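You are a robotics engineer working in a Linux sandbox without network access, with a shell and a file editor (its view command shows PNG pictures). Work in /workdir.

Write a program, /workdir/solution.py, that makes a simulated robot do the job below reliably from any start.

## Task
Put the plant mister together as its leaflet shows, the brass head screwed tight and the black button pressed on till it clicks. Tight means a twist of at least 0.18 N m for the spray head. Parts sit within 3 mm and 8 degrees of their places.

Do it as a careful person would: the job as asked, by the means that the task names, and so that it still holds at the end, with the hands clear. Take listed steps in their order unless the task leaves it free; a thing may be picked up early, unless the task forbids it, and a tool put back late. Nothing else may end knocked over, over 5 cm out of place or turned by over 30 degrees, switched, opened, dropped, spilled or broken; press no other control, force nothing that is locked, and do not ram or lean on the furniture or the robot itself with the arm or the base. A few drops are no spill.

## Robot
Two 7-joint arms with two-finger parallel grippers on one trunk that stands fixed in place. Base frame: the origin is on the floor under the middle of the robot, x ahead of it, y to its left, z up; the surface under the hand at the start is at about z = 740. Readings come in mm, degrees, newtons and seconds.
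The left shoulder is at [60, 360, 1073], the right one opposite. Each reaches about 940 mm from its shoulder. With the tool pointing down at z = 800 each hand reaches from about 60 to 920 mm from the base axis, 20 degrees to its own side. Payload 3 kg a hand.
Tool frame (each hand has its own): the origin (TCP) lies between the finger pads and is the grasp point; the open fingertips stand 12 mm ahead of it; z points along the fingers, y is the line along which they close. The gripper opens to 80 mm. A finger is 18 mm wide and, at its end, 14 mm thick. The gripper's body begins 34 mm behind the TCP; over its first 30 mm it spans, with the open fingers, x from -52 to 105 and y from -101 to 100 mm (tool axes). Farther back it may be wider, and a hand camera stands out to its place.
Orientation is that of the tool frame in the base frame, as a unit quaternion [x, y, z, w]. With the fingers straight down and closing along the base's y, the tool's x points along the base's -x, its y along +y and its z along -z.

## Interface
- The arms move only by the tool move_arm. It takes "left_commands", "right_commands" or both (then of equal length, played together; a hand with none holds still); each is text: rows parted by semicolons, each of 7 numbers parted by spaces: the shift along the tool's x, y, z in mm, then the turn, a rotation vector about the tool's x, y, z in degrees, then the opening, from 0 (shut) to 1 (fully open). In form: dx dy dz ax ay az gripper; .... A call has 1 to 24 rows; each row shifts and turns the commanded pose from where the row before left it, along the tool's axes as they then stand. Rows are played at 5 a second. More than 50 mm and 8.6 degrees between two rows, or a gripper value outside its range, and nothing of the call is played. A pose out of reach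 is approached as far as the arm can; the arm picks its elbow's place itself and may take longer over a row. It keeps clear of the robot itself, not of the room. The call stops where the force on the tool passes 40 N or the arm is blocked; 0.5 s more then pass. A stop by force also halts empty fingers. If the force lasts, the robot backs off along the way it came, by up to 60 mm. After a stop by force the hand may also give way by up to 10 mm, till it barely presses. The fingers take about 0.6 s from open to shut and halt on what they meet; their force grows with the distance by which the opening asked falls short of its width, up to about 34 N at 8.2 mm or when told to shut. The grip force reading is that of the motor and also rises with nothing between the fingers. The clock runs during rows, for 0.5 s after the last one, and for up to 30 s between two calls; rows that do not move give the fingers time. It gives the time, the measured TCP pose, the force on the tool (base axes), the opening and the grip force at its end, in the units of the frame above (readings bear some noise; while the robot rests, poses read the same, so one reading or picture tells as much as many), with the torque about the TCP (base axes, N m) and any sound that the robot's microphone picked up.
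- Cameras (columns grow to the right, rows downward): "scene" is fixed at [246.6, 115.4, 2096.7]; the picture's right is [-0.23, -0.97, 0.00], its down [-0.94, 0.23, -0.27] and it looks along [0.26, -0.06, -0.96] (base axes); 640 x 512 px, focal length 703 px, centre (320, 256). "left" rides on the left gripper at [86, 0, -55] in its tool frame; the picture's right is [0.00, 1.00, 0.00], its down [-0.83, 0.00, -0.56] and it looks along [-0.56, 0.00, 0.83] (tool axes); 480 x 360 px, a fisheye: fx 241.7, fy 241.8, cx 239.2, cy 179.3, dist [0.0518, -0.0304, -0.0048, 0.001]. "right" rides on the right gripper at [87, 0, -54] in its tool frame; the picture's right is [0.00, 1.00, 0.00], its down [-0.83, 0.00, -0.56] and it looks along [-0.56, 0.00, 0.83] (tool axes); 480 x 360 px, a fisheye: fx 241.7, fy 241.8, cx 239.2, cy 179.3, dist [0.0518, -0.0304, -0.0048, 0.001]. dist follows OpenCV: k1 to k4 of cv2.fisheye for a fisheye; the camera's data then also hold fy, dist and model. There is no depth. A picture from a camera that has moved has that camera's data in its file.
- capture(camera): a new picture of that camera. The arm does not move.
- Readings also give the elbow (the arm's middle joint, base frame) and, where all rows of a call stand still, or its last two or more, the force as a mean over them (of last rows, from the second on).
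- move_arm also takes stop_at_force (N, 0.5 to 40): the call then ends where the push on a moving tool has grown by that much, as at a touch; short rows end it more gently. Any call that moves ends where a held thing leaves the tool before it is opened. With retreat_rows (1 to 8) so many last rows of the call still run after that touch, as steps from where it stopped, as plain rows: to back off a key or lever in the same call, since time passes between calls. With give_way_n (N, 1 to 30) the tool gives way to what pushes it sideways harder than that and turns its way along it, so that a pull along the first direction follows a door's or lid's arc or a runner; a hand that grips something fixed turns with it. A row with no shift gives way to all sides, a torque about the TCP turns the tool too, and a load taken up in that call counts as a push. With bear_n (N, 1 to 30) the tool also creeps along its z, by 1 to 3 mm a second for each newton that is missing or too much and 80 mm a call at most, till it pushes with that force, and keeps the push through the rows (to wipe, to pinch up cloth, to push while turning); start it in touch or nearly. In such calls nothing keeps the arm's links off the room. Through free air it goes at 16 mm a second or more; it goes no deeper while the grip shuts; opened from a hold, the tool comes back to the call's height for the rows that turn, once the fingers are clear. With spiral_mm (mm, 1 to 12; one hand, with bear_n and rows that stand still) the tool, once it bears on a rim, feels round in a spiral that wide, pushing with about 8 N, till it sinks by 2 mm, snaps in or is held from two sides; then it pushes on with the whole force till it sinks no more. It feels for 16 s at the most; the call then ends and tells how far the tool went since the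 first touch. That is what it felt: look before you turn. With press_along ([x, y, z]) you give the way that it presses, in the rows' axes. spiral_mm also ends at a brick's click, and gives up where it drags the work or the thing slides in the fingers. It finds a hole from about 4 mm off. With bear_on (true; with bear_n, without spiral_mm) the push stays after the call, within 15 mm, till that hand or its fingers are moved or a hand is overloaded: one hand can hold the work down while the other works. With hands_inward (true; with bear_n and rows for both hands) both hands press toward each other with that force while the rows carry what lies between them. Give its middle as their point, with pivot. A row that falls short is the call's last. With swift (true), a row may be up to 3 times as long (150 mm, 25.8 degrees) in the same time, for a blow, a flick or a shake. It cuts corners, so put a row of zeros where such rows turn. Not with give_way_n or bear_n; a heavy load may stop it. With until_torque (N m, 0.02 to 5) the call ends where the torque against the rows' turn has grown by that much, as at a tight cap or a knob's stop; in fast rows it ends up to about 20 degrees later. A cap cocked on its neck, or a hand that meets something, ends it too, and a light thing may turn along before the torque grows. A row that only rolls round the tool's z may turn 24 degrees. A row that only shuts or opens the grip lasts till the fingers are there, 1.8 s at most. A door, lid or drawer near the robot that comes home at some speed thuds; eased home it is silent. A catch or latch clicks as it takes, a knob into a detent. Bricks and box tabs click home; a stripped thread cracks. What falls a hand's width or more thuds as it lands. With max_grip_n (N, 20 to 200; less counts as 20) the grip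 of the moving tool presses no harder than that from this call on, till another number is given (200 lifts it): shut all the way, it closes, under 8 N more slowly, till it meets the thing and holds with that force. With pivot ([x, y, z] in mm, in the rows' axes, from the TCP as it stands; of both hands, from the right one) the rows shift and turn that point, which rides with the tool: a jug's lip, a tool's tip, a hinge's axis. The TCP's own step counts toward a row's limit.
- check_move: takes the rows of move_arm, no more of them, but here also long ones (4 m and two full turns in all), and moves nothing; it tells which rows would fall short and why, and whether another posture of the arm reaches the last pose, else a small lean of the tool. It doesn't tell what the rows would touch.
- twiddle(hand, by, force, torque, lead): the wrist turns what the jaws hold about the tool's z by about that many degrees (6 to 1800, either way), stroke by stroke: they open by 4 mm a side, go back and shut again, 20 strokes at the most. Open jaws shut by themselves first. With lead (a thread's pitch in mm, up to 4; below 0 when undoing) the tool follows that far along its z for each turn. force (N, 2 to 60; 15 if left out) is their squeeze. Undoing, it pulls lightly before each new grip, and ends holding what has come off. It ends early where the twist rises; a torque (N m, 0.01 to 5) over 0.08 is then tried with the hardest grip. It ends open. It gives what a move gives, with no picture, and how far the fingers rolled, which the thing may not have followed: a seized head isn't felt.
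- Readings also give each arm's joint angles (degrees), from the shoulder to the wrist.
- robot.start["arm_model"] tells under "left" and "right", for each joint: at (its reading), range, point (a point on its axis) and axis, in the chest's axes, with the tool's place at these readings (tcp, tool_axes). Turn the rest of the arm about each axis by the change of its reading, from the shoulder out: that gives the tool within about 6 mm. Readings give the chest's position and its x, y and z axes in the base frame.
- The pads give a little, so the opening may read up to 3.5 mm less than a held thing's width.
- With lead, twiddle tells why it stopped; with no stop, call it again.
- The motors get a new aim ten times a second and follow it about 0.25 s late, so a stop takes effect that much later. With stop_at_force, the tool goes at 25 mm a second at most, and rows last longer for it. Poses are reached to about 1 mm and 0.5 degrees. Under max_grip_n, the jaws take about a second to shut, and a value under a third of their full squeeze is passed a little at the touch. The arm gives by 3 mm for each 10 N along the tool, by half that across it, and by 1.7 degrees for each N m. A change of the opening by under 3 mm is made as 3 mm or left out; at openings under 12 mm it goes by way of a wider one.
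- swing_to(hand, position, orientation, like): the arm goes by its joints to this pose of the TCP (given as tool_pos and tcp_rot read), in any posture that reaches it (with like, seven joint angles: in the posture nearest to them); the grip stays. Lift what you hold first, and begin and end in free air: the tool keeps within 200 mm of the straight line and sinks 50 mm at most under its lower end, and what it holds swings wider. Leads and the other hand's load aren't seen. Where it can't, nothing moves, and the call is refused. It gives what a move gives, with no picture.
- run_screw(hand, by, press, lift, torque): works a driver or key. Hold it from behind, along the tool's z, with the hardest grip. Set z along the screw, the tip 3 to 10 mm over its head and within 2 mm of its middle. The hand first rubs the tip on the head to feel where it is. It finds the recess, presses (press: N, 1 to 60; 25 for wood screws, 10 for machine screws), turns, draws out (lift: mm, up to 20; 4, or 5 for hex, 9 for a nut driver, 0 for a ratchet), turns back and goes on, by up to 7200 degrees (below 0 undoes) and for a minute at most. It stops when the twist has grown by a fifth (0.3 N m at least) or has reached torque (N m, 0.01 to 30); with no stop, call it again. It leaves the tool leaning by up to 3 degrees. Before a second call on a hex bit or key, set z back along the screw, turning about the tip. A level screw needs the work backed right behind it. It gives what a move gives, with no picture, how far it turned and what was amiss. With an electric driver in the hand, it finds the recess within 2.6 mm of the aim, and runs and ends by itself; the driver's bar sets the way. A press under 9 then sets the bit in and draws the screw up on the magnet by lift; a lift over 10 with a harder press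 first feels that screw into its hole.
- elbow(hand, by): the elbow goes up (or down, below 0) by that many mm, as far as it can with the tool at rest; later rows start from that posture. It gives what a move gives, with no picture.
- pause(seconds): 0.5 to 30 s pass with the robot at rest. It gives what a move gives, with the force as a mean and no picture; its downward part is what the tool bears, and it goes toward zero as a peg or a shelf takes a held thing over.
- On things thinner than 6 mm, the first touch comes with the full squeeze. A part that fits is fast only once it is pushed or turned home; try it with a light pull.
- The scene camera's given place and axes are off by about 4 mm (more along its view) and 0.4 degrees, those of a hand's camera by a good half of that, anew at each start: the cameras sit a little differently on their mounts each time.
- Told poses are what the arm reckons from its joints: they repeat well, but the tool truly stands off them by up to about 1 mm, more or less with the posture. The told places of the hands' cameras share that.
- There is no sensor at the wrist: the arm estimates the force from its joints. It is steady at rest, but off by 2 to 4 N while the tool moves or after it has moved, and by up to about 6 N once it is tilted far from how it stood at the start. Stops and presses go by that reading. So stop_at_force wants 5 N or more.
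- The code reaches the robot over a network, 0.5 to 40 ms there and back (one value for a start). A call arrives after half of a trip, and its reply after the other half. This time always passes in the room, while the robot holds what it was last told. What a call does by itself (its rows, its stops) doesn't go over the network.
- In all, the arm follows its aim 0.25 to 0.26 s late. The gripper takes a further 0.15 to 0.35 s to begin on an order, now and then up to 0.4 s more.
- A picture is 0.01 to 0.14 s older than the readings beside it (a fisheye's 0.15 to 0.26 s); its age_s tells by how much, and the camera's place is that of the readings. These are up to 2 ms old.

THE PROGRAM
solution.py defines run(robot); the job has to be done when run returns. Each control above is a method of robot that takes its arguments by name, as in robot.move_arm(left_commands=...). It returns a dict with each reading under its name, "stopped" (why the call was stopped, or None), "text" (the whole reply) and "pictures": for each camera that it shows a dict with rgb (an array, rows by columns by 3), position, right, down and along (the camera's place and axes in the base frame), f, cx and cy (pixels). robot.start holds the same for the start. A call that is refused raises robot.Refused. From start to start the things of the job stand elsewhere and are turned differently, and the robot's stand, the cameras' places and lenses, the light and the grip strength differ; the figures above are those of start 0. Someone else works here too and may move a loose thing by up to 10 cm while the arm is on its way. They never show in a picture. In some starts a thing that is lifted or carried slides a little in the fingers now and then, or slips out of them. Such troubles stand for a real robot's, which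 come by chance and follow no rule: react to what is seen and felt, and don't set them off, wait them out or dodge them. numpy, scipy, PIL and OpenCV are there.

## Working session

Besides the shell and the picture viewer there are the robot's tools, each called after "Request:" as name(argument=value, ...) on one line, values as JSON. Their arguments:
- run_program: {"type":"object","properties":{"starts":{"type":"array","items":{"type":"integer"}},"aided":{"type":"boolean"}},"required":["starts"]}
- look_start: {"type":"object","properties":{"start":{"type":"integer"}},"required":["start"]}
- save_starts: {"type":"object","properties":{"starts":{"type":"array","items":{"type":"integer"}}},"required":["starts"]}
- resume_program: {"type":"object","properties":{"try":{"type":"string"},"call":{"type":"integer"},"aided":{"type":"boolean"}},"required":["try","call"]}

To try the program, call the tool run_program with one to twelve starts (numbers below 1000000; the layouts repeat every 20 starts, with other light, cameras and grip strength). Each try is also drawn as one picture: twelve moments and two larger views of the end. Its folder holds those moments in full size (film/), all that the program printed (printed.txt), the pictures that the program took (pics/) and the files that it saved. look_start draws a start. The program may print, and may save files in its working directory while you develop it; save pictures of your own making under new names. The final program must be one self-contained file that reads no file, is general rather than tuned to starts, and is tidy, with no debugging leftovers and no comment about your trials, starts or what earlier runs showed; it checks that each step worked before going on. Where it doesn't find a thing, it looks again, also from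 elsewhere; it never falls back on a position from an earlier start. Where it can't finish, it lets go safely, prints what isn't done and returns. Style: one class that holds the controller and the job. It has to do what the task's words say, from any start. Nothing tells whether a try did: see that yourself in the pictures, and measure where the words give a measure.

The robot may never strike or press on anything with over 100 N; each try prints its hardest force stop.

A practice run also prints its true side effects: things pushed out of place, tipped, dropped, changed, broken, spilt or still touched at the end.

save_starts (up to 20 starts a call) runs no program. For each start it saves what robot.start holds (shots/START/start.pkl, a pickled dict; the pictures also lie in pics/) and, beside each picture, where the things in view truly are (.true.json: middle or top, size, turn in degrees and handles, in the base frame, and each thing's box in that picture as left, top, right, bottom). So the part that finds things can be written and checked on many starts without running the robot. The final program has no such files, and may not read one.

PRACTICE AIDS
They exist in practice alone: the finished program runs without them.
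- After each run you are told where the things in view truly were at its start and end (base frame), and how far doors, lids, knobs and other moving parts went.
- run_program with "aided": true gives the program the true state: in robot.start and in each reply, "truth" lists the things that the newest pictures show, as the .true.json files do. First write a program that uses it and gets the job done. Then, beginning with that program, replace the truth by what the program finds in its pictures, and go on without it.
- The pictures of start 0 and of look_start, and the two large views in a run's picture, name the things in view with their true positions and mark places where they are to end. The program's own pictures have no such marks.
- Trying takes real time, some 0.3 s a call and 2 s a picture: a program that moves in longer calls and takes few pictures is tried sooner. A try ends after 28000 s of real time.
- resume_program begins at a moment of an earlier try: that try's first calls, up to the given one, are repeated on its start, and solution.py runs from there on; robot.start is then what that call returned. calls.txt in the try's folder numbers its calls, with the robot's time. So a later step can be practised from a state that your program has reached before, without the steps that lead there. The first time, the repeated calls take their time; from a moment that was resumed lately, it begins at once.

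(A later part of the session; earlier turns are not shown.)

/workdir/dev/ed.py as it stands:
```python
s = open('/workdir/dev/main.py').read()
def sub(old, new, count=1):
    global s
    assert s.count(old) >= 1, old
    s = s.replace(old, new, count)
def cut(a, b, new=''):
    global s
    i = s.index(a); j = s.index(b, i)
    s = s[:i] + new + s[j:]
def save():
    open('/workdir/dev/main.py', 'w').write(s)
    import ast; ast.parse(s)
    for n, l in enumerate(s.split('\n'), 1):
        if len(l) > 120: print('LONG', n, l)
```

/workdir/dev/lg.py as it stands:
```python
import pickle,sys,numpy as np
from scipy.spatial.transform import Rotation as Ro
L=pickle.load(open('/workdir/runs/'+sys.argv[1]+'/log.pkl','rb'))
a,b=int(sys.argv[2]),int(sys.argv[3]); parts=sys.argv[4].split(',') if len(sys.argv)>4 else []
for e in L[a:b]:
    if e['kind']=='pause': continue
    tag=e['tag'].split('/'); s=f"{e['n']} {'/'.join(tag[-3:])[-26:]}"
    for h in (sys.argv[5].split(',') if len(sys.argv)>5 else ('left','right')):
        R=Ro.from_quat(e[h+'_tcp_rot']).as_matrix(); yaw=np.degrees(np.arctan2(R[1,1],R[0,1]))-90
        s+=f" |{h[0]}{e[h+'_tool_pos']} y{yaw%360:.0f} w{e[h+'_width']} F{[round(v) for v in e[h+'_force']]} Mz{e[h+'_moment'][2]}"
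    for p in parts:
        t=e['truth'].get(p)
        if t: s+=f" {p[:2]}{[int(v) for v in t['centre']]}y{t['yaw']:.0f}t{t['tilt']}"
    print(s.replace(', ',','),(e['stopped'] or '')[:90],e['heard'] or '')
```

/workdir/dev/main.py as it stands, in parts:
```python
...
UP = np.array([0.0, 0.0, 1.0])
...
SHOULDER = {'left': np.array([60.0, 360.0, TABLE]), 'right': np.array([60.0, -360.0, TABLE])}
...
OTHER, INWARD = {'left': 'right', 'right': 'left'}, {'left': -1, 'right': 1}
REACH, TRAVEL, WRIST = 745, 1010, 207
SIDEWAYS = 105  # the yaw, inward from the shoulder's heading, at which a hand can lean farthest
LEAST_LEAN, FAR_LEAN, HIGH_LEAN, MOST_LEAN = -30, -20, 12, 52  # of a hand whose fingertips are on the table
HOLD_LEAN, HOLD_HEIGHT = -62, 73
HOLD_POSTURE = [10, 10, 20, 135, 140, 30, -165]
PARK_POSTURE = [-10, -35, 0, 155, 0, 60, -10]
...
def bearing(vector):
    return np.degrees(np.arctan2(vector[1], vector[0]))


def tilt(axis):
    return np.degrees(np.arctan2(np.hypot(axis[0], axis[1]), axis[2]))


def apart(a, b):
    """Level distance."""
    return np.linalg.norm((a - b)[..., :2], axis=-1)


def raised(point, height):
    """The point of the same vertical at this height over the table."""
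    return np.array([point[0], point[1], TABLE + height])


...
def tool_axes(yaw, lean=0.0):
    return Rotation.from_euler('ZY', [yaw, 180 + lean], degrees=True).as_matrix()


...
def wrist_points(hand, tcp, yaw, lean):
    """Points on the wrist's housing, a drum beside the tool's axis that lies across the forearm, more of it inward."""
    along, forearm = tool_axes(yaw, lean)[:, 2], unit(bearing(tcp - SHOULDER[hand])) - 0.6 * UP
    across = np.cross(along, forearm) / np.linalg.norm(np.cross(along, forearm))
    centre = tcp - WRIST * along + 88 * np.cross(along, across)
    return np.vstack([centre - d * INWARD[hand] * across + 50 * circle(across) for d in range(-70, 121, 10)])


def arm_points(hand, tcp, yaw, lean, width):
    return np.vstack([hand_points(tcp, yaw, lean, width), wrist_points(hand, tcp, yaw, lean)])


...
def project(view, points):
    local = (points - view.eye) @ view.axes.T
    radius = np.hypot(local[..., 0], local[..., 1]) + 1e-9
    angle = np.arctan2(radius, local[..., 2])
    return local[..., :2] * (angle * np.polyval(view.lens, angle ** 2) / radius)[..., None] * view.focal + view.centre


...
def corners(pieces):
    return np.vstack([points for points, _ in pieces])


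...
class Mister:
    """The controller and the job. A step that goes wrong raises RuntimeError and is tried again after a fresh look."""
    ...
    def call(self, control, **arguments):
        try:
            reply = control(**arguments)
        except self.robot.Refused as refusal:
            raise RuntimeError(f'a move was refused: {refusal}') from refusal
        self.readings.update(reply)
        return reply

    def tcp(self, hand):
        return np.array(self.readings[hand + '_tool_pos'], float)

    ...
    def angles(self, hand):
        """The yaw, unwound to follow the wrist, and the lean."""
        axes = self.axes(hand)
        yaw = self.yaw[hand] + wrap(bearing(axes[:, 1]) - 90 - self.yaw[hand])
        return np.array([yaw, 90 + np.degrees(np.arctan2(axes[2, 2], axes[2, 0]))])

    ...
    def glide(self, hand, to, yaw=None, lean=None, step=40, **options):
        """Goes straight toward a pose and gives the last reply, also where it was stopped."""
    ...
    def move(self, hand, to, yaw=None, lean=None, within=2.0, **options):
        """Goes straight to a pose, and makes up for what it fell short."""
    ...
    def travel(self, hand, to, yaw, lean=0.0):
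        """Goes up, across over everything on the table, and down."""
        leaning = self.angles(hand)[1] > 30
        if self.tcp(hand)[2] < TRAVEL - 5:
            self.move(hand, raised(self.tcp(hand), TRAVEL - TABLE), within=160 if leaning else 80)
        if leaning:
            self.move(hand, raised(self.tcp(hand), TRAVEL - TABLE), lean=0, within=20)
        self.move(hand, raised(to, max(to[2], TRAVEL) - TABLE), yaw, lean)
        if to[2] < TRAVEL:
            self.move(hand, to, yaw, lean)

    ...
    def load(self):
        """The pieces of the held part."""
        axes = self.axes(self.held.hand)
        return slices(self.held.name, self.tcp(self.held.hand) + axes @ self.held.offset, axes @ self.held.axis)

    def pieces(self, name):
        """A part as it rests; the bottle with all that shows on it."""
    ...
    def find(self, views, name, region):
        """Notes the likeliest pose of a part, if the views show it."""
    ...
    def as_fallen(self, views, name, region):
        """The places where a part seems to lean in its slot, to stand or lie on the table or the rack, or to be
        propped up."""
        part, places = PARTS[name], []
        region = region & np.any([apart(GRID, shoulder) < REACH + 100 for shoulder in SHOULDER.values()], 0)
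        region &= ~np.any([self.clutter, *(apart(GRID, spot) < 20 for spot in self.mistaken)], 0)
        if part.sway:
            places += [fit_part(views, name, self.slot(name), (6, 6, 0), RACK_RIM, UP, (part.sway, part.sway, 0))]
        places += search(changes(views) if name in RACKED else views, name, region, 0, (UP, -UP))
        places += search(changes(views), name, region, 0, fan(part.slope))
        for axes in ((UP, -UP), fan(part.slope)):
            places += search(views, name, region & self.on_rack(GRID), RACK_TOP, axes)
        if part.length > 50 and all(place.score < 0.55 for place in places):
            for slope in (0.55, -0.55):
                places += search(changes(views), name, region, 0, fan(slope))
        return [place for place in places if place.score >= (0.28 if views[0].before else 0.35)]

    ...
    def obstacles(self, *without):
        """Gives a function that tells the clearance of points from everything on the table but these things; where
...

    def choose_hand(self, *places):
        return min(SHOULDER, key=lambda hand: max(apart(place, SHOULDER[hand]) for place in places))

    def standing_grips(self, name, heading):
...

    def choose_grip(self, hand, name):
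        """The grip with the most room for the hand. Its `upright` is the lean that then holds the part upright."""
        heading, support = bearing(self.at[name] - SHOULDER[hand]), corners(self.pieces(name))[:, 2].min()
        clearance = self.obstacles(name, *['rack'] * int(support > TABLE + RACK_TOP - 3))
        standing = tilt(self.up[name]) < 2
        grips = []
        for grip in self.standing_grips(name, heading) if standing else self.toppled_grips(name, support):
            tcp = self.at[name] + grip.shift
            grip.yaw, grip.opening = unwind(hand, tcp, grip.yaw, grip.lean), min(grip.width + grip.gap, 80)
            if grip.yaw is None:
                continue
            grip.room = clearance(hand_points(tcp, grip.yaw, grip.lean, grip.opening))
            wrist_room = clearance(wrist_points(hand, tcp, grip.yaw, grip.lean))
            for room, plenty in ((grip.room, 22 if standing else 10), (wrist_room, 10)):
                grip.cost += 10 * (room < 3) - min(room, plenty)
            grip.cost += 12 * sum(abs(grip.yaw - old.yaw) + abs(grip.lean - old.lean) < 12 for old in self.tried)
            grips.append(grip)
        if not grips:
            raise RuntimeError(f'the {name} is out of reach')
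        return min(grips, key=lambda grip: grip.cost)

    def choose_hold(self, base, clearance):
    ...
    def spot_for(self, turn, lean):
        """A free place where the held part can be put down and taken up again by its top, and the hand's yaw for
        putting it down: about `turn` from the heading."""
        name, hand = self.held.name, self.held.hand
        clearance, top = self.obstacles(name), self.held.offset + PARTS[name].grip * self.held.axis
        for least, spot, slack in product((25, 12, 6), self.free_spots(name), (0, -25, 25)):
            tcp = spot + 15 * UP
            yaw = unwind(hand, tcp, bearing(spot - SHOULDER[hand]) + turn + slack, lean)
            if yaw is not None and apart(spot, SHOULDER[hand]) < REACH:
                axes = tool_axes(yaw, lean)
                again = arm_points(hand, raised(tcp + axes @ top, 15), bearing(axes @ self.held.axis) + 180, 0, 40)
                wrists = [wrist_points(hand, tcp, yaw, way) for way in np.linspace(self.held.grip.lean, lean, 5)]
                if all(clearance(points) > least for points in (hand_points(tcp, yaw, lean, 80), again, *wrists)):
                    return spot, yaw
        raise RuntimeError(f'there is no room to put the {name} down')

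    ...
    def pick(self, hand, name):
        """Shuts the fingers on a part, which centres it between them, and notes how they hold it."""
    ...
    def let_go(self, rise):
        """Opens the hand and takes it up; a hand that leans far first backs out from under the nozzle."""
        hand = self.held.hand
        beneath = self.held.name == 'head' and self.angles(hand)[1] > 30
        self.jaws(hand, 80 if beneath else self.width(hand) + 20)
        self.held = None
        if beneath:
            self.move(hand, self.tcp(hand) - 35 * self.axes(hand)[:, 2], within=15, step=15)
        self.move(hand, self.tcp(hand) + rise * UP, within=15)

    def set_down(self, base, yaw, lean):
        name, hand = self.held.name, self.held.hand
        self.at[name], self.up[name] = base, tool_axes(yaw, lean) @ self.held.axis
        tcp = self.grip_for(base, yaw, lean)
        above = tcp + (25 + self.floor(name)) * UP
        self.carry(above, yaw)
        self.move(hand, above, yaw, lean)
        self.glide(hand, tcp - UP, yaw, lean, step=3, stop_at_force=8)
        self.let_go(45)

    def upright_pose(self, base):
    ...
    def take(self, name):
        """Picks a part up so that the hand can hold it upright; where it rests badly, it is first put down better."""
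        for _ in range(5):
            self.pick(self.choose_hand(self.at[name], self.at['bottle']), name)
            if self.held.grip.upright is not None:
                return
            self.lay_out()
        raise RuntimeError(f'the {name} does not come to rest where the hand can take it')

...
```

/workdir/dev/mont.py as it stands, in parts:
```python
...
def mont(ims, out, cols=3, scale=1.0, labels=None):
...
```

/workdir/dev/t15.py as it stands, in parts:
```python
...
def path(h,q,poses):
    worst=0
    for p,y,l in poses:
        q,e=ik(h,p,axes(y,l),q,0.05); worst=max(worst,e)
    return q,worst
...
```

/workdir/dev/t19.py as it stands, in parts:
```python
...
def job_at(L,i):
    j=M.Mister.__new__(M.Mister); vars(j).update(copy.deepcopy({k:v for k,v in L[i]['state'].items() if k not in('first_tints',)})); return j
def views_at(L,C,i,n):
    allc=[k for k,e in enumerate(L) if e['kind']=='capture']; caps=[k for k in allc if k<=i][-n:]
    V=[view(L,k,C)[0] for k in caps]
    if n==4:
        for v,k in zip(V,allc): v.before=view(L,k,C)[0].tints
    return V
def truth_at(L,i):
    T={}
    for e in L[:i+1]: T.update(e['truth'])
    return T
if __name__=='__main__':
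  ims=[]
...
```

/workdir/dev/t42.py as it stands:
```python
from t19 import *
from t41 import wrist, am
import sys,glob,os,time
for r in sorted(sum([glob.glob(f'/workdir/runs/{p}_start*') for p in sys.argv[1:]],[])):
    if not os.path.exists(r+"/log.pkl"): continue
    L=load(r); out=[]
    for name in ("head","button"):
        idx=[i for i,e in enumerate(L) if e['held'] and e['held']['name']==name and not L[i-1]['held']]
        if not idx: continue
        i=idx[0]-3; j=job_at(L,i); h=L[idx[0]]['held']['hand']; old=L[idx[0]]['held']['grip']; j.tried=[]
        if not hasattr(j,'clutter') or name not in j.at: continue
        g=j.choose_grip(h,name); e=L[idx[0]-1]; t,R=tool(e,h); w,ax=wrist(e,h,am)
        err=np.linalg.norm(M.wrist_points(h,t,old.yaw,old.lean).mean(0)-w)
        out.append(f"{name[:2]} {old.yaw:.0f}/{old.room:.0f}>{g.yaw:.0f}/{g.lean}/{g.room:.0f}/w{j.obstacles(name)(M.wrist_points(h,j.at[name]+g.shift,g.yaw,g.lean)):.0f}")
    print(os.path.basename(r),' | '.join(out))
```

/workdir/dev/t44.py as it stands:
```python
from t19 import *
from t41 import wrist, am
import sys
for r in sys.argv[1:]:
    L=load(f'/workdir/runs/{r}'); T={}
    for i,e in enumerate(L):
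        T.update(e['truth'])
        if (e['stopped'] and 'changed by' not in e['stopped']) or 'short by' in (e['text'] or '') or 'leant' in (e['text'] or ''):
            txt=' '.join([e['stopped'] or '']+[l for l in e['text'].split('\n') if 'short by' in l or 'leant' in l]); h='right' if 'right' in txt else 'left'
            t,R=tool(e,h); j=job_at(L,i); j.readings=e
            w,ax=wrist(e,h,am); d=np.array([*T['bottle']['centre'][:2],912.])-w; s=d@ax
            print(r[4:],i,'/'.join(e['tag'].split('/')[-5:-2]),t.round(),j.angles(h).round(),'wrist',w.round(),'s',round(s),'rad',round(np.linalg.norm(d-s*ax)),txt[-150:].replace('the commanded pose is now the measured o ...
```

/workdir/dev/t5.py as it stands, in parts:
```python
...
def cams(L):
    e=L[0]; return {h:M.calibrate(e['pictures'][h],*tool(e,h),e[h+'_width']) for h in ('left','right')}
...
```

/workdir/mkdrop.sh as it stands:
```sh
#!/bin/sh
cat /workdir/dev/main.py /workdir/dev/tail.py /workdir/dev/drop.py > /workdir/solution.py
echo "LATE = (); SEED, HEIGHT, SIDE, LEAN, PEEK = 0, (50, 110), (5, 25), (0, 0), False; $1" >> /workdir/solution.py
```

```bash
cd /workdir; cat dev/main.py > solution.py; cat >> solution.py <<'E'


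def run(robot):
    j = Mister.__new__(Mister); j.robot = robot; j.readings = dict(robot.start); h = 'right'
    j.opening = {h: 0.0}; j.yaw = {h: 130.0}; j.yaw[h] = j.angles(h)[0]
    say = lambda s: print(s, j.tcp(h), j.angles(h).round(), j.readings[h + '_elbow'], j.readings[h + '_joint angles'])
    say('start'); t = j.tcp(h)
    r = j.call(robot.elbow, hand=h, by=200); say('elbow'); print(r['stopped'], r['time'] - robot.start['time'], r['text'][-300:])
    j.move(h, t, j.yaw[h], 52); say('lean')
    r = j.call(robot.elbow, hand=h, by=200); say('elbow')
    j.glide(h, t - 25 * UP, j.yaw[h], 52, step=3, stop_at_force=8); say('down')
E
cd dev; python3 lg.py 056_start6 143 147 head right;  python3 lg.py 056_start18 493 497 button right
```

```text
143 carry/move/glide |r[466.7,-214.0,778.8] y13 w37.4 F[0,0,0] Mz-0.08 he[461,-226,773]y107t107  
144 carry/move/glide |r[499.5,-219.5,779.7] y122 w37.4 F[0,-1,0] Mz0.03 he[513,-221,773]y-143t107  
145 set_down/move/glide |r[500.6,-220.3,779.0] y123 w37.4 F[0,3,1] Mz-0.26 he[514,-220,788]y-163t25  
146 lay_out/set_down/glide |r[500.3,-219.2,754.2] y122 w37.4 F[0,3,2] Mz-0.25 he[514,-220,762]y-163t25  
493 carry/move/glide |r[625.9,-226.6,779.0] y143 w24.1 F[-2,0,2] Mz0.1 bu[623,-225,776]y53t90  
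494 carry/move/glide |r[620.2,-220.7,780.3] y144 w24.1 F[-2,0,2] Mz0.04 bu[618,-219,777]y54t90  
495 set_down/move/glide |r[619.9,-220.0,780.0] y144 w23.9 F[1,1,0] Mz-0.24 bu[623,-221,776]y32t9  
496 lay_out/set_down/glide |r[621.1,-219.1,760.1] y144 w23.9 F[0,1,0] Mz0.03 bu[623,-220,757]y32t9 stopped in row 9 (right hand): the arm was blocked (forearm on something outside); the com 
```

Request:
resume_program(try="056_start6", call=144)

```text
start 6: the program ran to its end; ended at 231 s after 4 calls; force stops 0; side effects: mister head is still touched; picture: runs/057_start6/film.png
truly, at the start (base frame, mm): mister bottle middle [500.0, -18.0, 797.0], turned 111.0 degrees; pump barrel middle [648.0, 117.0, 807.0], turned -113.0 degrees; pump spring middle [628.0, 72.0, 788.0], turned -113.0 degrees; pump plunger middle [608.0, 26.0, 793.0], turned -113.0 degrees; spray head middle [534.0, -124.0, 756.0], turned -167.0 degrees; thumb button middle [593.0, -258.0, 748.0], turned 31.0 degrees; clear pane middle [637.0, -469.0, 803.0], turned 0.0 degrees; corner post middle [487.0, -460.0, 819.0], turned 0.0 degrees; pump parts holder middle [628.0, 72.0, 761.0], turned -113.0 degrees; clear pane middle [637.0, -513.0, 803.0], turned 0.0 degrees; corner post middle [487.0, -510.0, 819.0], turned -90.0 degrees; mister leaflet middle [896.0, -92.0, 873.0], turned -82.0 degrees; clear pane middle [637.0, -557.0, 803.0], turned 0.0 degrees; corner post middle [487.0, -560.0, 819.0], turned -90.0 degrees; pane holder middle [637.0, -535.0, 753.0], turned -90.0 degrees; clear pane middle [637.0, -601.0, 803.0], turned 0.0 degrees
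truly, at the end (base frame, mm): mister bottle middle [500.0, -18.0, 797.0], turned 111.0 degrees; pump barrel middle [500.0, -17.0, 811.0], turned -123.0 degrees; pump spring middle [500.0, -17.0, 834.0], turned -142.0 degrees; pump plunger middle [500.0, -18.0, 881.0], turned -118.0 degrees; spray head middle [512.0, -220.0, 763.0], turned -163.0 degrees; thumb button middle [593.0, -258.0, 748.0], turned 31.0 degrees; corner post middle [487.0, -460.0, 819.0], turned 0.0 degrees; clear pane middle [637.0, -469.0, 803.0], turned 0.0 degrees; corner post middle [487.0, -510.0, 819.0], turned -90.0 degrees; post holder middle [487.0, -535.0, 753.0], turned -90.0 degrees; pump parts holder middle [628.0, 72.0, 761.0], turned -113.0 degrees; clear pane middle [637.0, -513.0, 803.0], turned 0.0 degrees; pane holder middle [637.0, -535.0, 753.0], turned -90.0 degrees; corner post middle [487.0, -560.0, 819.0], turned -90.0 degrees; clear pane middle [637.0, -557.0, 803.0], turned 0.0 degrees; corner post middle [487.0, -610.0, 819.0], turned -180.0 degrees
start [ 499.5 -219.3  779.6] [122. -30.] [186.2, -68.8, 1152.0] [-98.9, -71.3, 106.4, 128.5, 91.6, 94.8, -167.3]
elbow [ 500.2 -219.8  780.2] [122. -30.] [254.0, -260.0, 1316.1] [-143.8, -28.3, 155.5, 131.1, 55.1, 50.3, -155.7]
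None 2.0 ht_gripper_force: 21.2
right_joint angles: [-143.8, -28.3, 155.5, 131.1, 55.1, 50.3, -155.7]
right_elbow: [254.0, -260.0, 1316.1]
right hand out of reach, approached as far as the arm can: row 1
chest position: [0.1, 0.0, 1072.8]
chest axes: [[1.0, 0.0, 0.0], [0.0, 1.0, 0.0001], [0.0, -0.0001, 1.0]]
lean [ 499.8 -218.8  779.5] [123.  52.] [19.9, -39.2, 1119.1] [-70.2, -74.1, 121.0, 139.7, 36.7, 23.3, -96.5]
elbow [ 499.8 -218.5  779. ] [123.  52.] [199.9, -174.2, 1303.2] [-116.2, -32.3, 148.4, 136.1, -65.8, 39.5, -25.9]
down [ 498.9 -219.2  755. ] [123.  52.] [194.9, -143.9, 1277.1] [-110.8, -38.9, 143.6, 134.9, -61.3, 34.3, -26.6]
```

```bash
cd /workdir/dev; python3 - <<'E'
from ed import *
sub('''LEAST_LEAN, FAR_LEAN, HIGH_LEAN, MOST_LEAN = -30, -20, 12, 52  # of a hand whose fingertips are on the table
''','''LEAST_LEAN, FAR_LEAN, HIGH_LEAN, MOST_LEAN = -30, -20, 12, 52  # of a hand whose fingertips are on the table
LOW_LEAN = 30  # beyond it, the wrist is low
''')
sub('''        leaning = self.angles(hand)[1] > 30
''','''        leaning = self.angles(hand)[1] > LOW_LEAN
''')
sub('''self.held.name == 'head' and self.angles(hand)[1] > 30''','''self.held.name == 'head' and self.angles(hand)[1] > LOW_LEAN''')
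sub('''        self.move(hand, above, yaw, lean)
''','''        self.move(hand, above, yaw, lean)
        if lean > LOW_LEAN:  # the elbow sinks as the hand leans, and the forearm would meet the table
            self.call(self.robot.elbow, hand=hand, by=200)
''')
sub('''                axes = tool_axes(yaw, lean)
                again = arm_points(hand, raised(tcp + axes @ top, 15), bearing(axes @ self.held.axis) + 180, 0, 40)
''','''                axes, taker = tool_axes(yaw, lean), self.choose_hand(spot, self.at['bottle'])
                axis = axes @ self.held.axis
                next_lean = LEAST_LEAN if name in ('head', 'button') and tilt(axis) > 50 else 0
                again = arm_points(taker, raised(tcp + axes @ top, 15), bearing(axis) + 180, next_lean, 40)
''')
save()
E
python3 t43.py 054 055 056 | cut -c1-140 | grep -E "NONE|w-?[0-9] [0-9.]+s|w1[0-9] [0-9.]+s|^[0-9]+ [0-9]+$"; python3 t42.py 048 054 055 043 > /tmp/new.txt; diff /tmp/old.txt /tmp/new.txt | grep '^[<>]' | sed 's#/w-\?[0-9]*##g' | cut -c3- | sort | uniq -u;  grep -E "w-|w[0-4]( |$)" /tmp/new.txt
```

```text
53 23
048_start9 he -26/30>-26/0/30 | bu 22/22>121/0/23
048_start9 he -26/30>-26/0/30 | bu 22/22>21/12/23
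048_start82 he -3/12>-3/0/13/w17 | bu 18/16>18/0/14/w-1
054_start2 he -17/24>-21/0/27/w29 | bu 2/16>2/0/17/w4
055_start11 he -26/26>-27/0/27/w28 | bu 19/23>23/0/28/w4
055_start2 he -17/22>-21/0/26/w30 | bu 14/15>14/0/15/w3
```

```bash
cd /workdir/dev; python3 t44.py $(cd ../runs; ls -d 048_start*) 054_start2 055_start2 055_start11 | cut -c1-220; python3 t41.py 048 054 055 056| cut -c1-100; python3 - <<'E'
from t19 import *
for r,name in (('048_start82','button'),('055_start11','button')):
    L=load('/workdir/runs/'+r); idx=[i for i,e in enumerate(L) if e['held'] and e['held']['name']==name and not L[i-1]['held']]
    j=job_at(L,idx[0]-3); j.tried=[]; c=j.obstacles(name); print(r,j.at)
    for h in ('right','left'):
        j.tried=[]
        for k in range(4):
            g=j.choose_grip(h,name); print(h,round(g.yaw),g.lean,round(g.room),round(c(M.wrist_points(h,j.at[name]+g.shift,g.yaw,g.lean))),round(g.cost)); j.tried.append(g)
E
```

```text
start17 102 fit_on/aim/carry [ 596. -146.  850.] [18.  0.] wrist [ 515. -178. 1057.] s 142 rad 231 stopped in row 4 (right hand): the held thing left the tool; 
start82 95 fit_on/aim/carry [ 655. -121.  905.] [10. -0.] wrist [ 573. -155. 1112.] s 5 rad 216 stopped in row 4 (right hand): the held thing left the tool; 
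start2 159 take/pick/pick [ 387. -309. 1002.] [ 44. -30.] wrist [ 253. -428. 1137.] s 24 rad 415  right hand out of reach, approached as far as the arm can: row 1 (row 1: the arm would meet the robot's body;
start2 160 take/pick/pick [ 386. -310. 1001.] [ 44. -30.] wrist [ 252. -429. 1136.] s 24 rad 416  right hand out of reach, approached as far as the arm can: row 1 (row 1: the arm would meet the robot's body;
start2 197 take/pick/pick [ 387. -309.  961.] [ 57. -30.] wrist [ 260. -432. 1101.] s 33 rad 394  right hand out of reach, approached as far as the arm can: row 2 (row 2: the arm would meet the robot's body;
start2 198 take/pick/pick [ 387. -309.  961.] [ 57. -30.] wrist [ 260. -432. 1101.] s 33 rad 394  right hand out of reach, approached as far as the arm can: row 1 (row 1: the arm would meet the robot's body;
048_start70 298 right 84 67 -9 [634.0, 25.0, 881.0] 
048_start71 285 right 99 84 -64 [558.0, -8.0, 881.0] 
048_start74 286 right 64 65 -63 [549.0, -32.0, 881.0] 
048_start80 271 left -124 50 -48 [603.0, -34.0, 881.0] 
048_start82 369 right -53 49 -49 [519.0, -167.0, 881.0] 
048_start9 283 right -84 78 -62 [597.0, -129.0, 881.0] 
054_start0 195 left -118 58 -49 [594.0, -35.0, 881.0] 
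054_start1 225 left 122 57 -55 [599.0, 148.0, 881.0] 
054_start2 316 right -123 74 -48 [498.0, -180.0, 881.0] 
054_start5 115 left 134 55 -55 [498.0, 180.0, 881.0] 
054_start7 265 right 90 73 -55 [538.0, -160.0, 881.0] 
054_start9 202 right -78 64 -49 [579.0, -140.0, 881.0] 
055_start10 456 right 119 6 -23 [614.0, 26.0, 882.0] 
055_start2 239 right -5 63 -49 [499.0, -179.0, 881.0] 
055_start5 117 left 135 55 -55 [501.0, 180.0, 881.0] 
056_start10 189 right 112 64 -23 [598.0, 20.0, 881.0] 
056_start13 225 right 92 72 -48 [611.0, -93.0, 881.0] 
056_start18 162 left -86 51 -47 [498.0, -1.0, 880.0] 
056_start19 195 right 48 67 -48 [539.0, -181.0, 881.0] 
056_start6 171 right 162 58 -54 [500.0, -18.0, 881.0] 
056_start9 286 right -51 74 -48 [580.0, -140.0, 881.0] 
048_start82 {'bottle': array([ 519.8 , -166.14,  740.  ]), 'button': array([561.33, -67.94, 740.  ])}
right 18 0 14 -1 -3
right 14 12 4 19 -2
right 2 12 3 16 0
right 130 12 5 16 3
left 16 0 15 30 -23
left -56 0 5 30 -13
left 28 0 5 30 -12
left -68 0 5 30 -12
055_start11 {'bottle': array([546.83, -19.9 , 740.  ]), 'button': array([683.99, -38.72, 740.  ])}
right 23 0 28 4 -25
right 35 0 30 4 -25
right 47 0 23 4 -24
right -37 0 24 4 -23
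left -37 0 24 8 -29
left -49 0 30 8 -29
left 23 0 28 8 -28
left -61 0 30 8 -28
```

```bash
cd /workdir/dev; grep -n "choose_hand\|choose_grip" main.py tail.py; python3 - <<'E'
from ed import *
sub('''    def choose_hand(self, *places):
        return min(SHOULDER, key=lambda hand: max(apart(place, SHOULDER[hand]) for place in places))
''','''    def nearer_hand(self, place):
        """The hand that has less far to reach, to this place and to the bottle."""
        return min(SHOULDER, key=lambda hand: max(apart(spot, SHOULDER[hand]) for spot in (place, self.at['bottle'])))
''')
sub('''self.choose_hand(spot, self.at['bottle'])''','''self.nearer_hand(spot)''')
sub('''self.pick(self.choose_hand(self.at[name], self.at['bottle']), name)''','''self.pick(self.choose_hand(name), name)''')
sub('''    def choose_grip(self, hand, name):
        """The grip with the most room for the hand. Its `upright` is the lean that then holds the part upright."""
''','''    def grips(self, hand, name):
        """The grips that this hand reaches; the less room one has, the more it costs. Its `upright` is the lean that
        then holds the part upright."""
''')
sub('''        standing = tilt(self.up[name]) < 2
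        grips = []
''','''        standing = tilt(self.up[name]) < 2
''')
sub('''            grips.append(grip)
        if not grips:
            raise RuntimeError(f'the {name} is out of reach')
        return min(grips, key=lambda grip: grip.cost)
''','''            yield grip

    def choose_grip(self, hand, name):
        grip = min(self.grips(hand, name), key=lambda grip: grip.cost, default=None)
        if grip is None:
            raise RuntimeError(f'the {name} is out of reach')
        return grip

    def choose_hand(self, name):
        """The nearer hand, unless the other one has a much better grip."""
        near = self.nearer_hand(self.at[name])
        if apart(self.at[name], SHOULDER[OTHER[near]]) > REACH:
            return near
        return min(SHOULDER, key=lambda hand: min((grip.cost for grip in self.grips(hand, name)), default=np.inf)
                   + 12 * (hand != near))
''')
save()
E
cat > t46.py <<'E'
from t19 import *
import sys,glob,os,time
n=0
for r in sorted(sum([glob.glob(f'/workdir/runs/{p}_start*') for p in sys.argv[1:]],[])):
    if not os.path.exists(r+'/log.pkl'): continue
    L=load(r)
    for i,e in enumerate(L):
        if e['held'] and not L[i-1]['held']:
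            name=e['held']['name']; j=job_at(L,i-3); j.tried=[]
            if getattr(j,'clutter',None) is None or name not in j.at: continue
            t=time.time(); h=j.choose_hand(name); t=time.time()-t; near=j.nearer_hand(j.at[name]); n+=1
            if h!=near:
                c=j.obstacles(name); out=[]
                for k in (near,h):
                    try: g=j.choose_grip(k,name); out.append(f'{k[0]} {g.yaw:.0f}/{g.lean:.0f} room {g.room:.0f} w{c(M.wrist_points(k,j.at[name]+g.shift,g.yaw,g.lean)):.0f} cost {g.cost:.0f}')
                    except RuntimeError: out.append('none')
                print(os.path.basename(r),name,'H' if name in j.handled else '',round(M.tilt(j.up[name])),j.at[name][:2].round(),' > '.join(out),f'{t:.1f}s')
print(n)
E
python3 t46.py 048 054 055 056 043
```

```text
main.py:794:    def choose_hand(self, *places):
main.py:840:    def choose_grip(self, hand, name):
main.py:899:                axes, taker = tool_axes(yaw, lean), self.choose_hand(spot, self.at['bottle'])
main.py:916:            grip, nozzle = self.choose_grip(hand, name), self.nozzle
main.py:1012:            self.pick(self.choose_hand(self.at[name], self.at['bottle']), name)
tail.py:49:    def choose_grip(self, hand, name):
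tail.py:50:        g = super().choose_grip(hand, name)
048_start82 button  0 [561. -68.] r 18/0 room 14 w-1 cost -3 > l 16/0 room 15 w30 cost -23 1.2s
055_start2 button  0 [561. -67.] r 14/0 room 15 w3 cost -8 > l 4/0 room 16 w30 cost -25 1.4s
331
```

```bash
cd /workdir/dev; python3 - <<'E'
from ed import *
sub('''    def nearer_hand(self, place):
        """The hand that has less far to reach, to this place and to the bottle."""
        return min(SHOULDER, key=lambda hand: max(apart(spot, SHOULDER[hand]) for spot in (place, self.at['bottle'])))
''','''    def stretch(self, hand, place):
        """How far a hand has to reach to take something from this place to the bottle."""
        return max(apart(spot, SHOULDER[hand]) for spot in (place, self.at['bottle']))

    def nearer_hand(self, place):
        return min(SHOULDER, key=lambda hand: self.stretch(hand, place))
''')
sub('''        if apart(self.at[name], SHOULDER[OTHER[near]]) > REACH:''','''        if self.stretch(OTHER[near], self.at[name]) > REACH:''')
save()
E
python3 t46.py 048; cd ..; ./mkdrop.sh "DROPS=['head']; HEIGHT=(40,90); SIDE=(10,50); LEAN=(-20,20); SEED=12; PEEK=True"
```

```text
048_start82 button  0 [561. -68.] r 18/0 room 14 w-1 cost -3 > l 16/0 room 15 w30 cost -23 1.2s
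45
```

Request:
run_program(starts=[18,6,2,9,19,1], aided=true)

```text
start 18: the program ran to its end; ended at 601 s after 393 calls; force stops 0; side effects: none; picture: runs/058_start18/film.png
truly, at the start (base frame, mm): mister bottle middle [699.0, 241.0, 797.0], turned -89.0 degrees; pump barrel middle [602.0, 214.0, 807.0], turned -87.0 degrees; pump spring middle [603.0, 165.0, 788.0], turned -87.0 degrees; pump plunger middle [605.0, 115.0, 793.0], turned -87.0 degrees; spray head middle [641.0, 47.0, 756.0], turned 1.0 degrees; thumb button middle [703.0, -295.0, 748.0], turned 118.0 degrees; pump parts holder middle [603.0, 165.0, 761.0], turned -87.0 degrees; corner post middle [537.0, -410.0, 819.0], turned 0.0 degrees
truly, at the end (base frame, mm): mister bottle middle [489.0, -1.0, 797.0], turned 52.0 degrees; pump plunger middle [489.0, -1.0, 881.0], turned 54.0 degrees; spray head middle [499.0, -5.0, 861.0], turned 159.0 degrees; thumb button middle [489.0, -1.0, 911.0], turned 178.0 degrees; corner post middle [537.0, -460.0, 819.0], turned -90.0 degrees; corner post middle [537.0, -510.0, 819.0], turned -90.0 degrees; corner post middle [537.0, -410.0, 819.0], turned 0.0 degrees; corner post middle [537.0, -560.0, 819.0], turned -180.0 degrees; post holder middle [537.0, -485.0, 753.0], turned -90.0 degrees; clear pane middle [687.0, -463.0, 803.0], turned 0.0 degrees; clear pane middle [687.0, -507.0, 803.0], turned 0.0 degrees; clear pane middle [687.0, -419.0, 803.0], turned 0.0 degrees; clear pane middle [687.0, -551.0, 803.0], turned 0.0 degrees; pane holder middle [687.0, -485.0, 753.0], turned -90.0 degrees
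Trying again: head dropped.
Trying again: the right hand was stopped: stopped in row 7 (right hand): the held thing left the tool; the commanded pose is now the measured one.
The mister is put together.

start 6: the program ran to its end; ended at 477 s after 334 calls; force stops 0; side effects: none; picture: runs/058_start6/film.png
truly, at the start (base frame, mm): mister bottle middle [500.0, -18.0, 797.0], turned 111.0 degrees; pump barrel middle [648.0, 117.0, 807.0], turned -113.0 degrees; pump spring middle [628.0, 72.0, 788.0], turned -113.0 degrees; pump plunger middle [608.0, 26.0, 793.0], turned -113.0 degrees; spray head middle [534.0, -124.0, 756.0], turned -167.0 degrees; thumb button middle [593.0, -258.0, 748.0], turned 31.0 degrees; clear pane middle [637.0, -469.0, 803.0], turned 0.0 degrees; corner post middle [487.0, -460.0, 819.0], turned 0.0 degrees; pump parts holder middle [628.0, 72.0, 761.0], turned -113.0 degrees; clear pane middle [637.0, -513.0, 803.0], turned 0.0 degrees; corner post middle [487.0, -510.0, 819.0], turned -90.0 degrees; mister leaflet middle [896.0, -92.0, 873.0], turned -82.0 degrees; clear pane middle [637.0, -557.0, 803.0], turned 0.0 degrees; corner post middle [487.0, -560.0, 819.0], turned -90.0 degrees; pane holder middle [637.0, -535.0, 753.0], turned -90.0 degrees; clear pane middle [637.0, -601.0, 803.0], turned 0.0 degrees
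truly, at the end (base frame, mm): mister bottle middle [509.0, -10.0, 797.0], turned 145.0 degrees; pump plunger middle [509.0, -10.0, 881.0], turned -128.0 degrees; spray head middle [520.0, -13.0, 861.0], turned 162.0 degrees; thumb button middle [509.0, -10.0, 911.0], turned 44.0 degrees; corner post middle [487.0, -460.0, 819.0], turned 0.0 degrees; corner post middle [487.0, -510.0, 819.0], turned -90.0 degrees; corner post middle [487.0, -560.0, 819.0], turned -90.0 degrees; corner post middle [487.0, -610.0, 819.0], turned -180.0 degrees; post holder middle [487.0, -535.0, 753.0], turned -90.0 degrees; clear pane middle [637.0, -469.0, 803.0], turned 0.0 degrees; clear pane middle [637.0, -513.0, 803.0], turned 0.0 degrees; clear pane middle [637.0, -557.0, 803.0], turned 0.0 degrees; clear pane middle [637.0, -601.0, 803.0], turned 0.0 degrees; pane holder middle [637.0, -535.0, 753.0], turned -90.0 degrees
Trying again: head dropped.
The mister is put together.

start 2: the program ran to its end; ended at 512 s after 359 calls; force stops 0; side effects: none; picture: runs/058_start2/film.png
truly, at the start (base frame, mm): mister bottle middle [626.0, -205.0, 797.0], turned -109.0 degrees; pump barrel middle [649.0, -22.0, 807.0], turned -86.0 degrees; pump spring middle [651.0, -71.0, 788.0], turned -86.0 degrees; pump plunger middle [654.0, -121.0, 793.0], turned -86.0 degrees; spray head middle [550.0, -299.0, 756.0], turned 178.0 degrees; thumb button middle [561.0, -68.0, 748.0], turned 161.0 degrees; corner post middle [487.0, -510.0, 819.0], turned 0.0 degrees; corner post middle [487.0, -560.0, 819.0], turned -90.0 degrees; pump parts holder middle [651.0, -71.0, 761.0], turned -86.0 degrees; corner post middle [487.0, -610.0, 819.0], turned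 -90.0 degrees; clear pane middle [637.0, -519.0, 803.0], turned 0.0 degrees; post holder middle [487.0, -585.0, 753.0], turned -90.0 degrees; corner post middle [487.0, -660.0, 819.0], turned -180.0 degrees; clear pane middle [637.0, -563.0, 803.0], turned 0.0 degrees; clear pane middle [637.0, -607.0, 803.0], turned 0.0 degrees; pane holder middle [637.0, -585.0, 753.0], turned -90.0 degrees
truly, at the end (base frame, mm): mister bottle middle [510.0, -175.0, 797.0], turned -169.0 degrees; pump plunger middle [510.0, -175.0, 881.0], turned -149.0 degrees; spray head middle [519.0, -181.0, 861.0], turned 149.0 degrees; thumb button middle [510.0, -175.0, 911.0], turned 124.0 degrees; corner post middle [487.0, -510.0, 819.0], turned 0.0 degrees; corner post middle [487.0, -560.0, 819.0], turned -90.0 degrees; corner post middle [487.0, -610.0, 819.0], turned -90.0 degrees; corner post middle [487.0, -660.0, 819.0], turned -180.0 degrees; post holder middle [487.0, -585.0, 753.0], turned -90.0 degrees; clear pane middle [637.0, -519.0, 803.0], turned 0.0 degrees; clear pane middle [637.0, -563.0, 803.0], turned 0.0 degrees; clear pane middle [637.0, -607.0, 803.0], turned 0.0 degrees; clear pane middle [637.0, -651.0, 803.0], turned 0.0 degrees; pane holder middle [637.0, -585.0, 753.0], turned -90.0 degrees
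Trying again: head dropped.
The mister is put together.

start 9: the program ran to its end; ended at 510 s after 353 calls; force stops 0; side effects: none; picture: runs/058_start9/film.png
truly, at the start (base frame, mm): mister bottle middle [654.0, -205.0, 797.0], turned -36.0 degrees; pump barrel middle [507.0, 82.0, 807.0], turned -114.0 degrees; pump spring middle [486.0, 37.0, 788.0], turned -114.0 degrees; pump plunger middle [466.0, -8.0, 793.0], turned -114.0 degrees; spray head middle [594.0, -298.0, 756.0], turned -28.0 degrees; thumb button middle [614.0, 7.0, 748.0], turned -119.0 degrees; corner post middle [487.0, -460.0, 819.0], turned 0.0 degrees; corner post middle [487.0, -510.0, 819.0], turned -90.0 degrees; corner post middle [487.0, -560.0, 819.0], turned -90.0 degrees; clear pane middle [637.0, -469.0, 803.0], turned 0.0 degrees; clear pane middle [637.0, -513.0, 803.0], turned 0.0 degrees; corner post middle [487.0, -610.0, 819.0], turned -180.0 degrees; clear pane middle [637.0, -557.0, 803.0], turned 0.0 degrees; clear pane middle [637.0, -601.0, 803.0], turned 0.0 degrees; post holder middle [487.0, -535.0, 753.0], turned -90.0 degrees; pane holder middle [637.0, -535.0, 753.0], turned -90.0 degrees
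truly, at the end (base frame, mm): mister bottle middle [595.0, -130.0, 797.0], turned 112.0 degrees; pump plunger middle [596.0, -130.0, 881.0], turned -3.0 degrees; spray head middle [603.0, -138.0, 861.0], turned 137.0 degrees; thumb button middle [596.0, -130.0, 911.0], turned 132.0 degrees; corner post middle [487.0, -460.0, 819.0], turned 0.0 degrees; corner post middle [487.0, -510.0, 819.0], turned -90.0 degrees; corner post middle [487.0, -560.0, 819.0], turned -90.0 degrees; corner post middle [487.0, -610.0, 819.0], turned -180.0 degrees; post holder middle [487.0, -535.0, 753.0], turned -90.0 degrees; clear pane middle [637.0, -469.0, 803.0], turned 0.0 degrees; clear pane middle [637.0, -513.0, 803.0], turned 0.0 degrees; clear pane middle [637.0, -557.0, 803.0], turned 0.0 degrees; clear pane middle [637.0, -601.0, 803.0], turned 0.0 degrees; pane holder middle [637.0, -535.0, 753.0], turned -90.0 degrees
Trying again: head dropped.
The mister is put together.

start 19: the program ran to its end; ended at 1013 s after 530 calls; force stops 0; side effects: none; picture: runs/058_start19/film.png
truly, at the start (base frame, mm): mister bottle middle [701.0, -335.0, 797.0], turned 27.0 degrees; pump barrel middle [665.0, 38.0, 807.0], turned -72.0 degrees; pump spring middle [678.0, -9.0, 788.0], turned -72.0 degrees; pump plunger middle [694.0, -57.0, 793.0], turned -72.0 degrees; spray head middle [773.0, 71.0, 756.0], turned 100.0 degrees; thumb button middle [683.0, -183.0, 748.0], turned 83.0 degrees; corner post middle [587.0, -460.0, 819.0], turned 0.0 degrees; corner post middle [587.0, -510.0, 819.0], turned -90.0 degrees; corner post middle [587.0, -560.0, 819.0], turned -90.0 degrees; corner post middle [587.0, -610.0, 819.0], turned 180.0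 degrees; post holder middle [587.0, -535.0, 753.0], turned -90.0 degrees; clear pane middle [737.0, -469.0, 803.0], turned 0.0 degrees; pump parts holder middle [678.0, -9.0, 761.0], turned -72.0 degrees; clear pane middle [737.0, -513.0, 803.0], turned 0.0 degrees; clear pane middle [737.0, -557.0, 803.0], turned 0.0 degrees; pane holder middle [737.0, -535.0, 753.0], turned -90.0 degrees
truly, at the end (base frame, mm): mister bottle middle [540.0, -180.0, 797.0], turned 88.0 degrees; pump barrel middle [539.0, -181.0, 811.0], turned -82.0 degrees; pump plunger middle [539.0, -182.0, 881.0], turned -75.0 degrees; spray head middle [806.0, 89.0, 758.0], turned 95.0 degrees; thumb button middle [683.0, -183.0, 748.0], turned 83.0 degrees; corner post middle [587.0, -460.0, 819.0], turned 0.0 degrees; corner post middle [587.0, -510.0, 819.0], turned -90.0 degrees; corner post middle [587.0, -560.0, 819.0], turned -90.0 degrees; corner post middle [587.0, -610.0, 819.0], turned 180.0 degrees; post holder middle [587.0, -535.0, 753.0], turned -90.0 degrees; clear pane middle [737.0, -469.0, 803.0], turned 0.0 degrees; clear pane middle [737.0, -513.0, 803.0], turned 0.0 degrees; clear pane middle [737.0, -557.0, 803.0], turned 0.0 degrees
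Trying again: head dropped.
Trying again: the head is not where it seemed to be.
Trying again: the head is not where it seemed to be.
Trying again: the left hand was stopped: stopped in row 11 (left hand): the force on the tool changed by as much as was asked; the commanded pose now lies on the row's line, as far along as the tool got.
Trying again: the head is not where it seemed to be.
Trying again: the head is not where it seemed to be.
Trying again: the head is not where it seemed to be.
Trying again: the head is not where it seemed to be.
Trying again: the head is not where it seemed to be.
Trying again: the head is not where it seemed to be.
Trying again: the head is not where it seemed to be.
Stopped: the head is not where it seemed to be. Not done: the head put on, the head screwed tight, the button clicked on.

start 1: the program ran to its end; ended at 503 s after 344 calls; force stops 0; side effects: none; picture: runs/058_start1/film.png
truly, at the start (base frame, mm): mister bottle middle [600.0, 149.0, 797.0], turned -120.0 degrees; pump barrel middle [724.0, 272.0, 807.0], turned -70.0 degrees; pump spring middle [739.0, 225.0, 788.0], turned -70.0 degrees; pump plunger middle [756.0, 178.0, 793.0], turned -70.0 degrees; spray head middle [722.0, -47.0, 756.0], turned -161.0 degrees; thumb button middle [789.0, -202.0, 748.0], turned -87.0 degrees; corner post middle [587.0, -360.0, 819.0], turned 0.0 degrees; pump parts holder middle [739.0, 225.0, 761.0], turned -70.0 degrees; corner post middle [587.0, -410.0, 819.0], turned -90.0 degrees
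truly, at the end (base frame, mm): mister bottle middle [618.0, 161.0, 797.0], turned -143.0 degrees; pump plunger middle [618.0, 162.0, 881.0], turned -101.0 degrees; spray head middle [629.0, 161.0, 861.0], turned 176.0 degrees; thumb button middle [618.0, 162.0, 911.0], turned -70.0 degrees; corner post middle [587.0, -460.0, 819.0], turned -90.0 degrees; corner post middle [587.0, -510.0, 819.0], turned 180.0 degrees; corner post middle [587.0, -410.0, 819.0], turned -90.0 degrees; corner post middle [587.0, -360.0, 819.0], turned 0.0 degrees; post holder middle [587.0, -435.0, 753.0], turned -90.0 degrees; clear pane middle [737.0, -501.0, 803.0], turned 0.0 degrees; clear pane middle [737.0, -457.0, 803.0], turned 0.0 degrees; clear pane middle [737.0, -413.0, 803.0], turned 0.0 degrees; clear pane middle [737.0, -369.0, 803.0], turned 0.0 degrees
Trying again: head dropped.
The mister is put together.
```

```bash
cd /workdir; grep -E "find|grip" runs/058_start19/dev.txt | cut -c1-130 | head -12; cd dev; python3 t44.py 058_start{18,6,2,9,19,1} | cut -c1-200; python3 - <<'E'
from t19 import *
L=load('/workdir/runs/058_start19'); C=cams(L)
fi=[int(l.split()[0]) for l in open('/workdir/runs/058_start19/dev.txt') if 'find head' in l]
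ims=[]
for i,n in ((fi[0],4),(fi[1],3),(fi[4],4),(fi[5],3)):
    V=views_at(L,C,i,n); c=np.array(truth_at(L,i)['head']['centre'],float)
    row=[cv2.resize(cv2.getRectSubPix(v.rgb,(130,130),tuple(float(x) for x in M.project(v,c[None])[0])),(200,200)) for v in V]
    row+= [row[0]*0]*(4-n); ims.append(np.hstack(row))
mont(ims,'/tmp/a.png',cols=1)
E
```

```text
147 find head 4 True tilt 0 b 0 true 61 err [ 4.2 -1.5 -1.9] at [804. 101. 758.]
164 find head 3 False tilt 0 b 0 true 61 err [ 4.  -1.5 -1.9] at [804. 101. 758.]
182 find head 4 True tilt 107 b 140 true 61 err [-0.5 -0.4 -0.9] at [804. 101. 758.]
199 find head 3 False tilt 107 b 140 true 61 err [-2.7 -0.1 -0.9] at [804. 101. 758.]
218 find head 4 True tilt 0 b 0 true 61 err [ 3.4 -1.8 -1.9] at [804. 101. 758.]
235 find head 3 True tilt 107 b -104 true 61 err [-0.3 -3.6 -0.9] at [804. 101. 758.]
235 grip left head yaw -14 lean -25 upright None release -25 w 32 room -4
258 find head 4 True tilt 0 b 0 true 66 err [ 8.1 -0.5 -1.9] at [805. 100. 758.]
273 find head 3 False tilt 0 b 0 true 66 err [ 7.8 -0.9 -1.9] at [805. 100. 758.]
293 find head 4 True tilt 0 b 0 true 66 err [ 8.1 -0.2 -1.9] at [805. 100. 758.]
309 find head 3 False tilt 0 b 0 true 66 err [ 8.2 -0.3 -1.9] at [805. 100. 758.]
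327 find head 4 True tilt 107 b 138 true 66 err [-0.3  0.2 -0.9] at [805. 100. 758.]
start18 339 aim/carry/carry [ 703. -295.  909.] [-55.  -0.] wrist [ 615. -304. 1116.] s 314 rad 226 stopped in row 7 (right hand): the held thing left the tool; 
start1 104 clear_hands/park/travel [ 720.  -27. 1001.] [13. 14.] wrist [ 693.  -52. 1222.] s 205 rad 321  right hand out of reach, approached as far as the arm can: row 5 (row 5: the arm is stretched;
```

View /tmp/a.png

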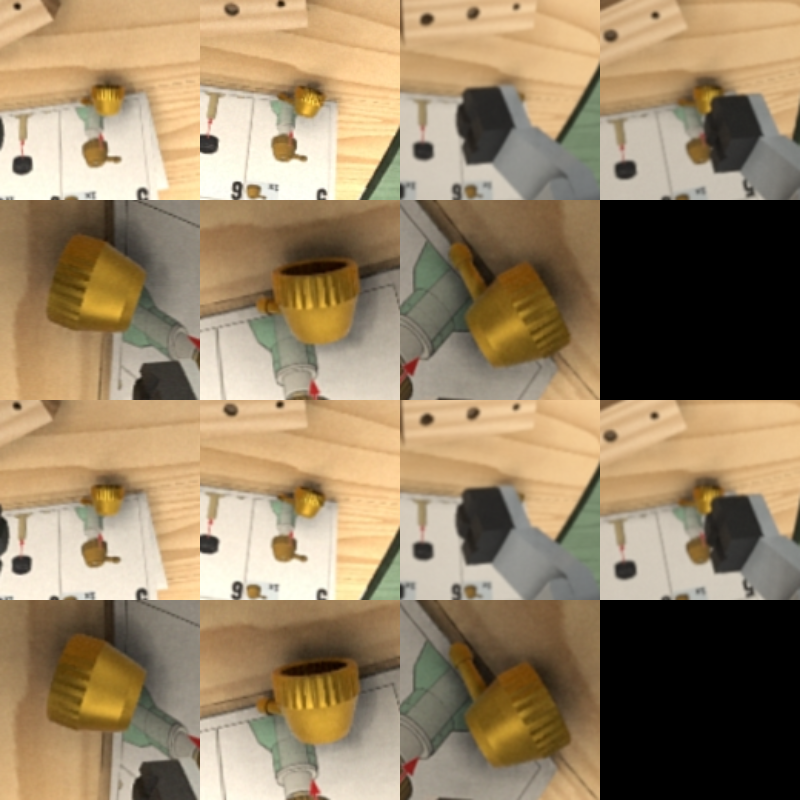

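```bash
cd /workdir/dev; cp main.py /tmp/before.py; python3 - <<'E'
from ed import *
sub('''        if part.length > 50 and all(place.score < 0.55 for place in places):''','''        if name not in ('spring', 'button') and all(place.score < 0.55 for place in places):''')
save()
E
cat > t47.py <<'E'
from t19 import *
import sys,glob,os,time,importlib.util
from multiprocessing import Pool
spec=importlib.util.spec_from_file_location('old','/tmp/before.py'); O=importlib.util.module_from_spec(spec); spec.loader.exec_module(O)
def one(r):
    out=[]; n=0
    L=load(r); C=cams(L)
    for l in open(r+'/dev.txt'):
        if 'find head 3' not in l: continue
        i=int(l.split()[0]); V=views_at(L,C,i,3); T=truth_at(L,i)['head']; res=[]; n+=1
        for mod in (O,M):
            j=job_at(L,i); j.__class__=mod.Mister; j.mistaken=[]
            mid=M.corners(j.pieces('head')).mean(0)
            ok=j.find(V,'head',M.apart(M.GRID,mid)<40)
            res.append((ok,round(M.tilt(j.up['head'])),round(M.bearing(j.up['head']))))
        if res[0]!=res[1]: out.append(f"{os.path.basename(r)} {i} true {T['tilt']} {res}")
    return n,out
if __name__=='__main__':
    R=[r for r in sorted(sum([glob.glob(f'/workdir/runs/{p}_start*') for p in sys.argv[1:]],[])) if os.path.exists(r+'/log.pkl')]
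    with Pool(4) as p: A=p.map(one,R,1)
    print(sum(n for n,_ in A)); print('\n'.join(l for _,o in A for l in o))
E
nproc; time python3 t47.py 054 055 056 058
```

```text
2
115
054_start5 152 true 170 [(True, 180, 0), (True, 138, 8)]
058_start19 164 true 61 [(False, 0, 0), (True, 61, -12)]
058_start19 199 true 61 [(False, 107, 140), (True, 62, -11)]
058_start19 235 true 61 [(False, 0, 0), (True, 61, -12)]
058_start19 273 true 66 [(False, 0, 0), (True, 66, -12)]
058_start19 309 true 66 [(False, 0, 0), (True, 66, -11)]
058_start19 344 true 66 [(True, 107, 79), (True, 66, -11)]
058_start19 380 true 66 [(True, 107, 83), (True, 66, -12)]
058_start19 415 true 66 [(True, 107, 82), (True, 66, -13)]
058_start19 452 true 66 [(False, 0, 0), (True, 66, -12)]
058_start19 488 true 66 [(False, 0, 0), (True, 66, -12)]
058_start19 524 true 66 [(True, 107, 83), (True, 66, -12)]
real	7m30.364s
user	13m39.069s
sys	0m11.304s
```

```bash
cd /workdir; ./mkdrop.sh "DROPS=['head']; HEIGHT=(40,90); SIDE=(10,50); LEAN=(-20,20); SEED=12; PEEK=False"
```

```text
(no output)
```

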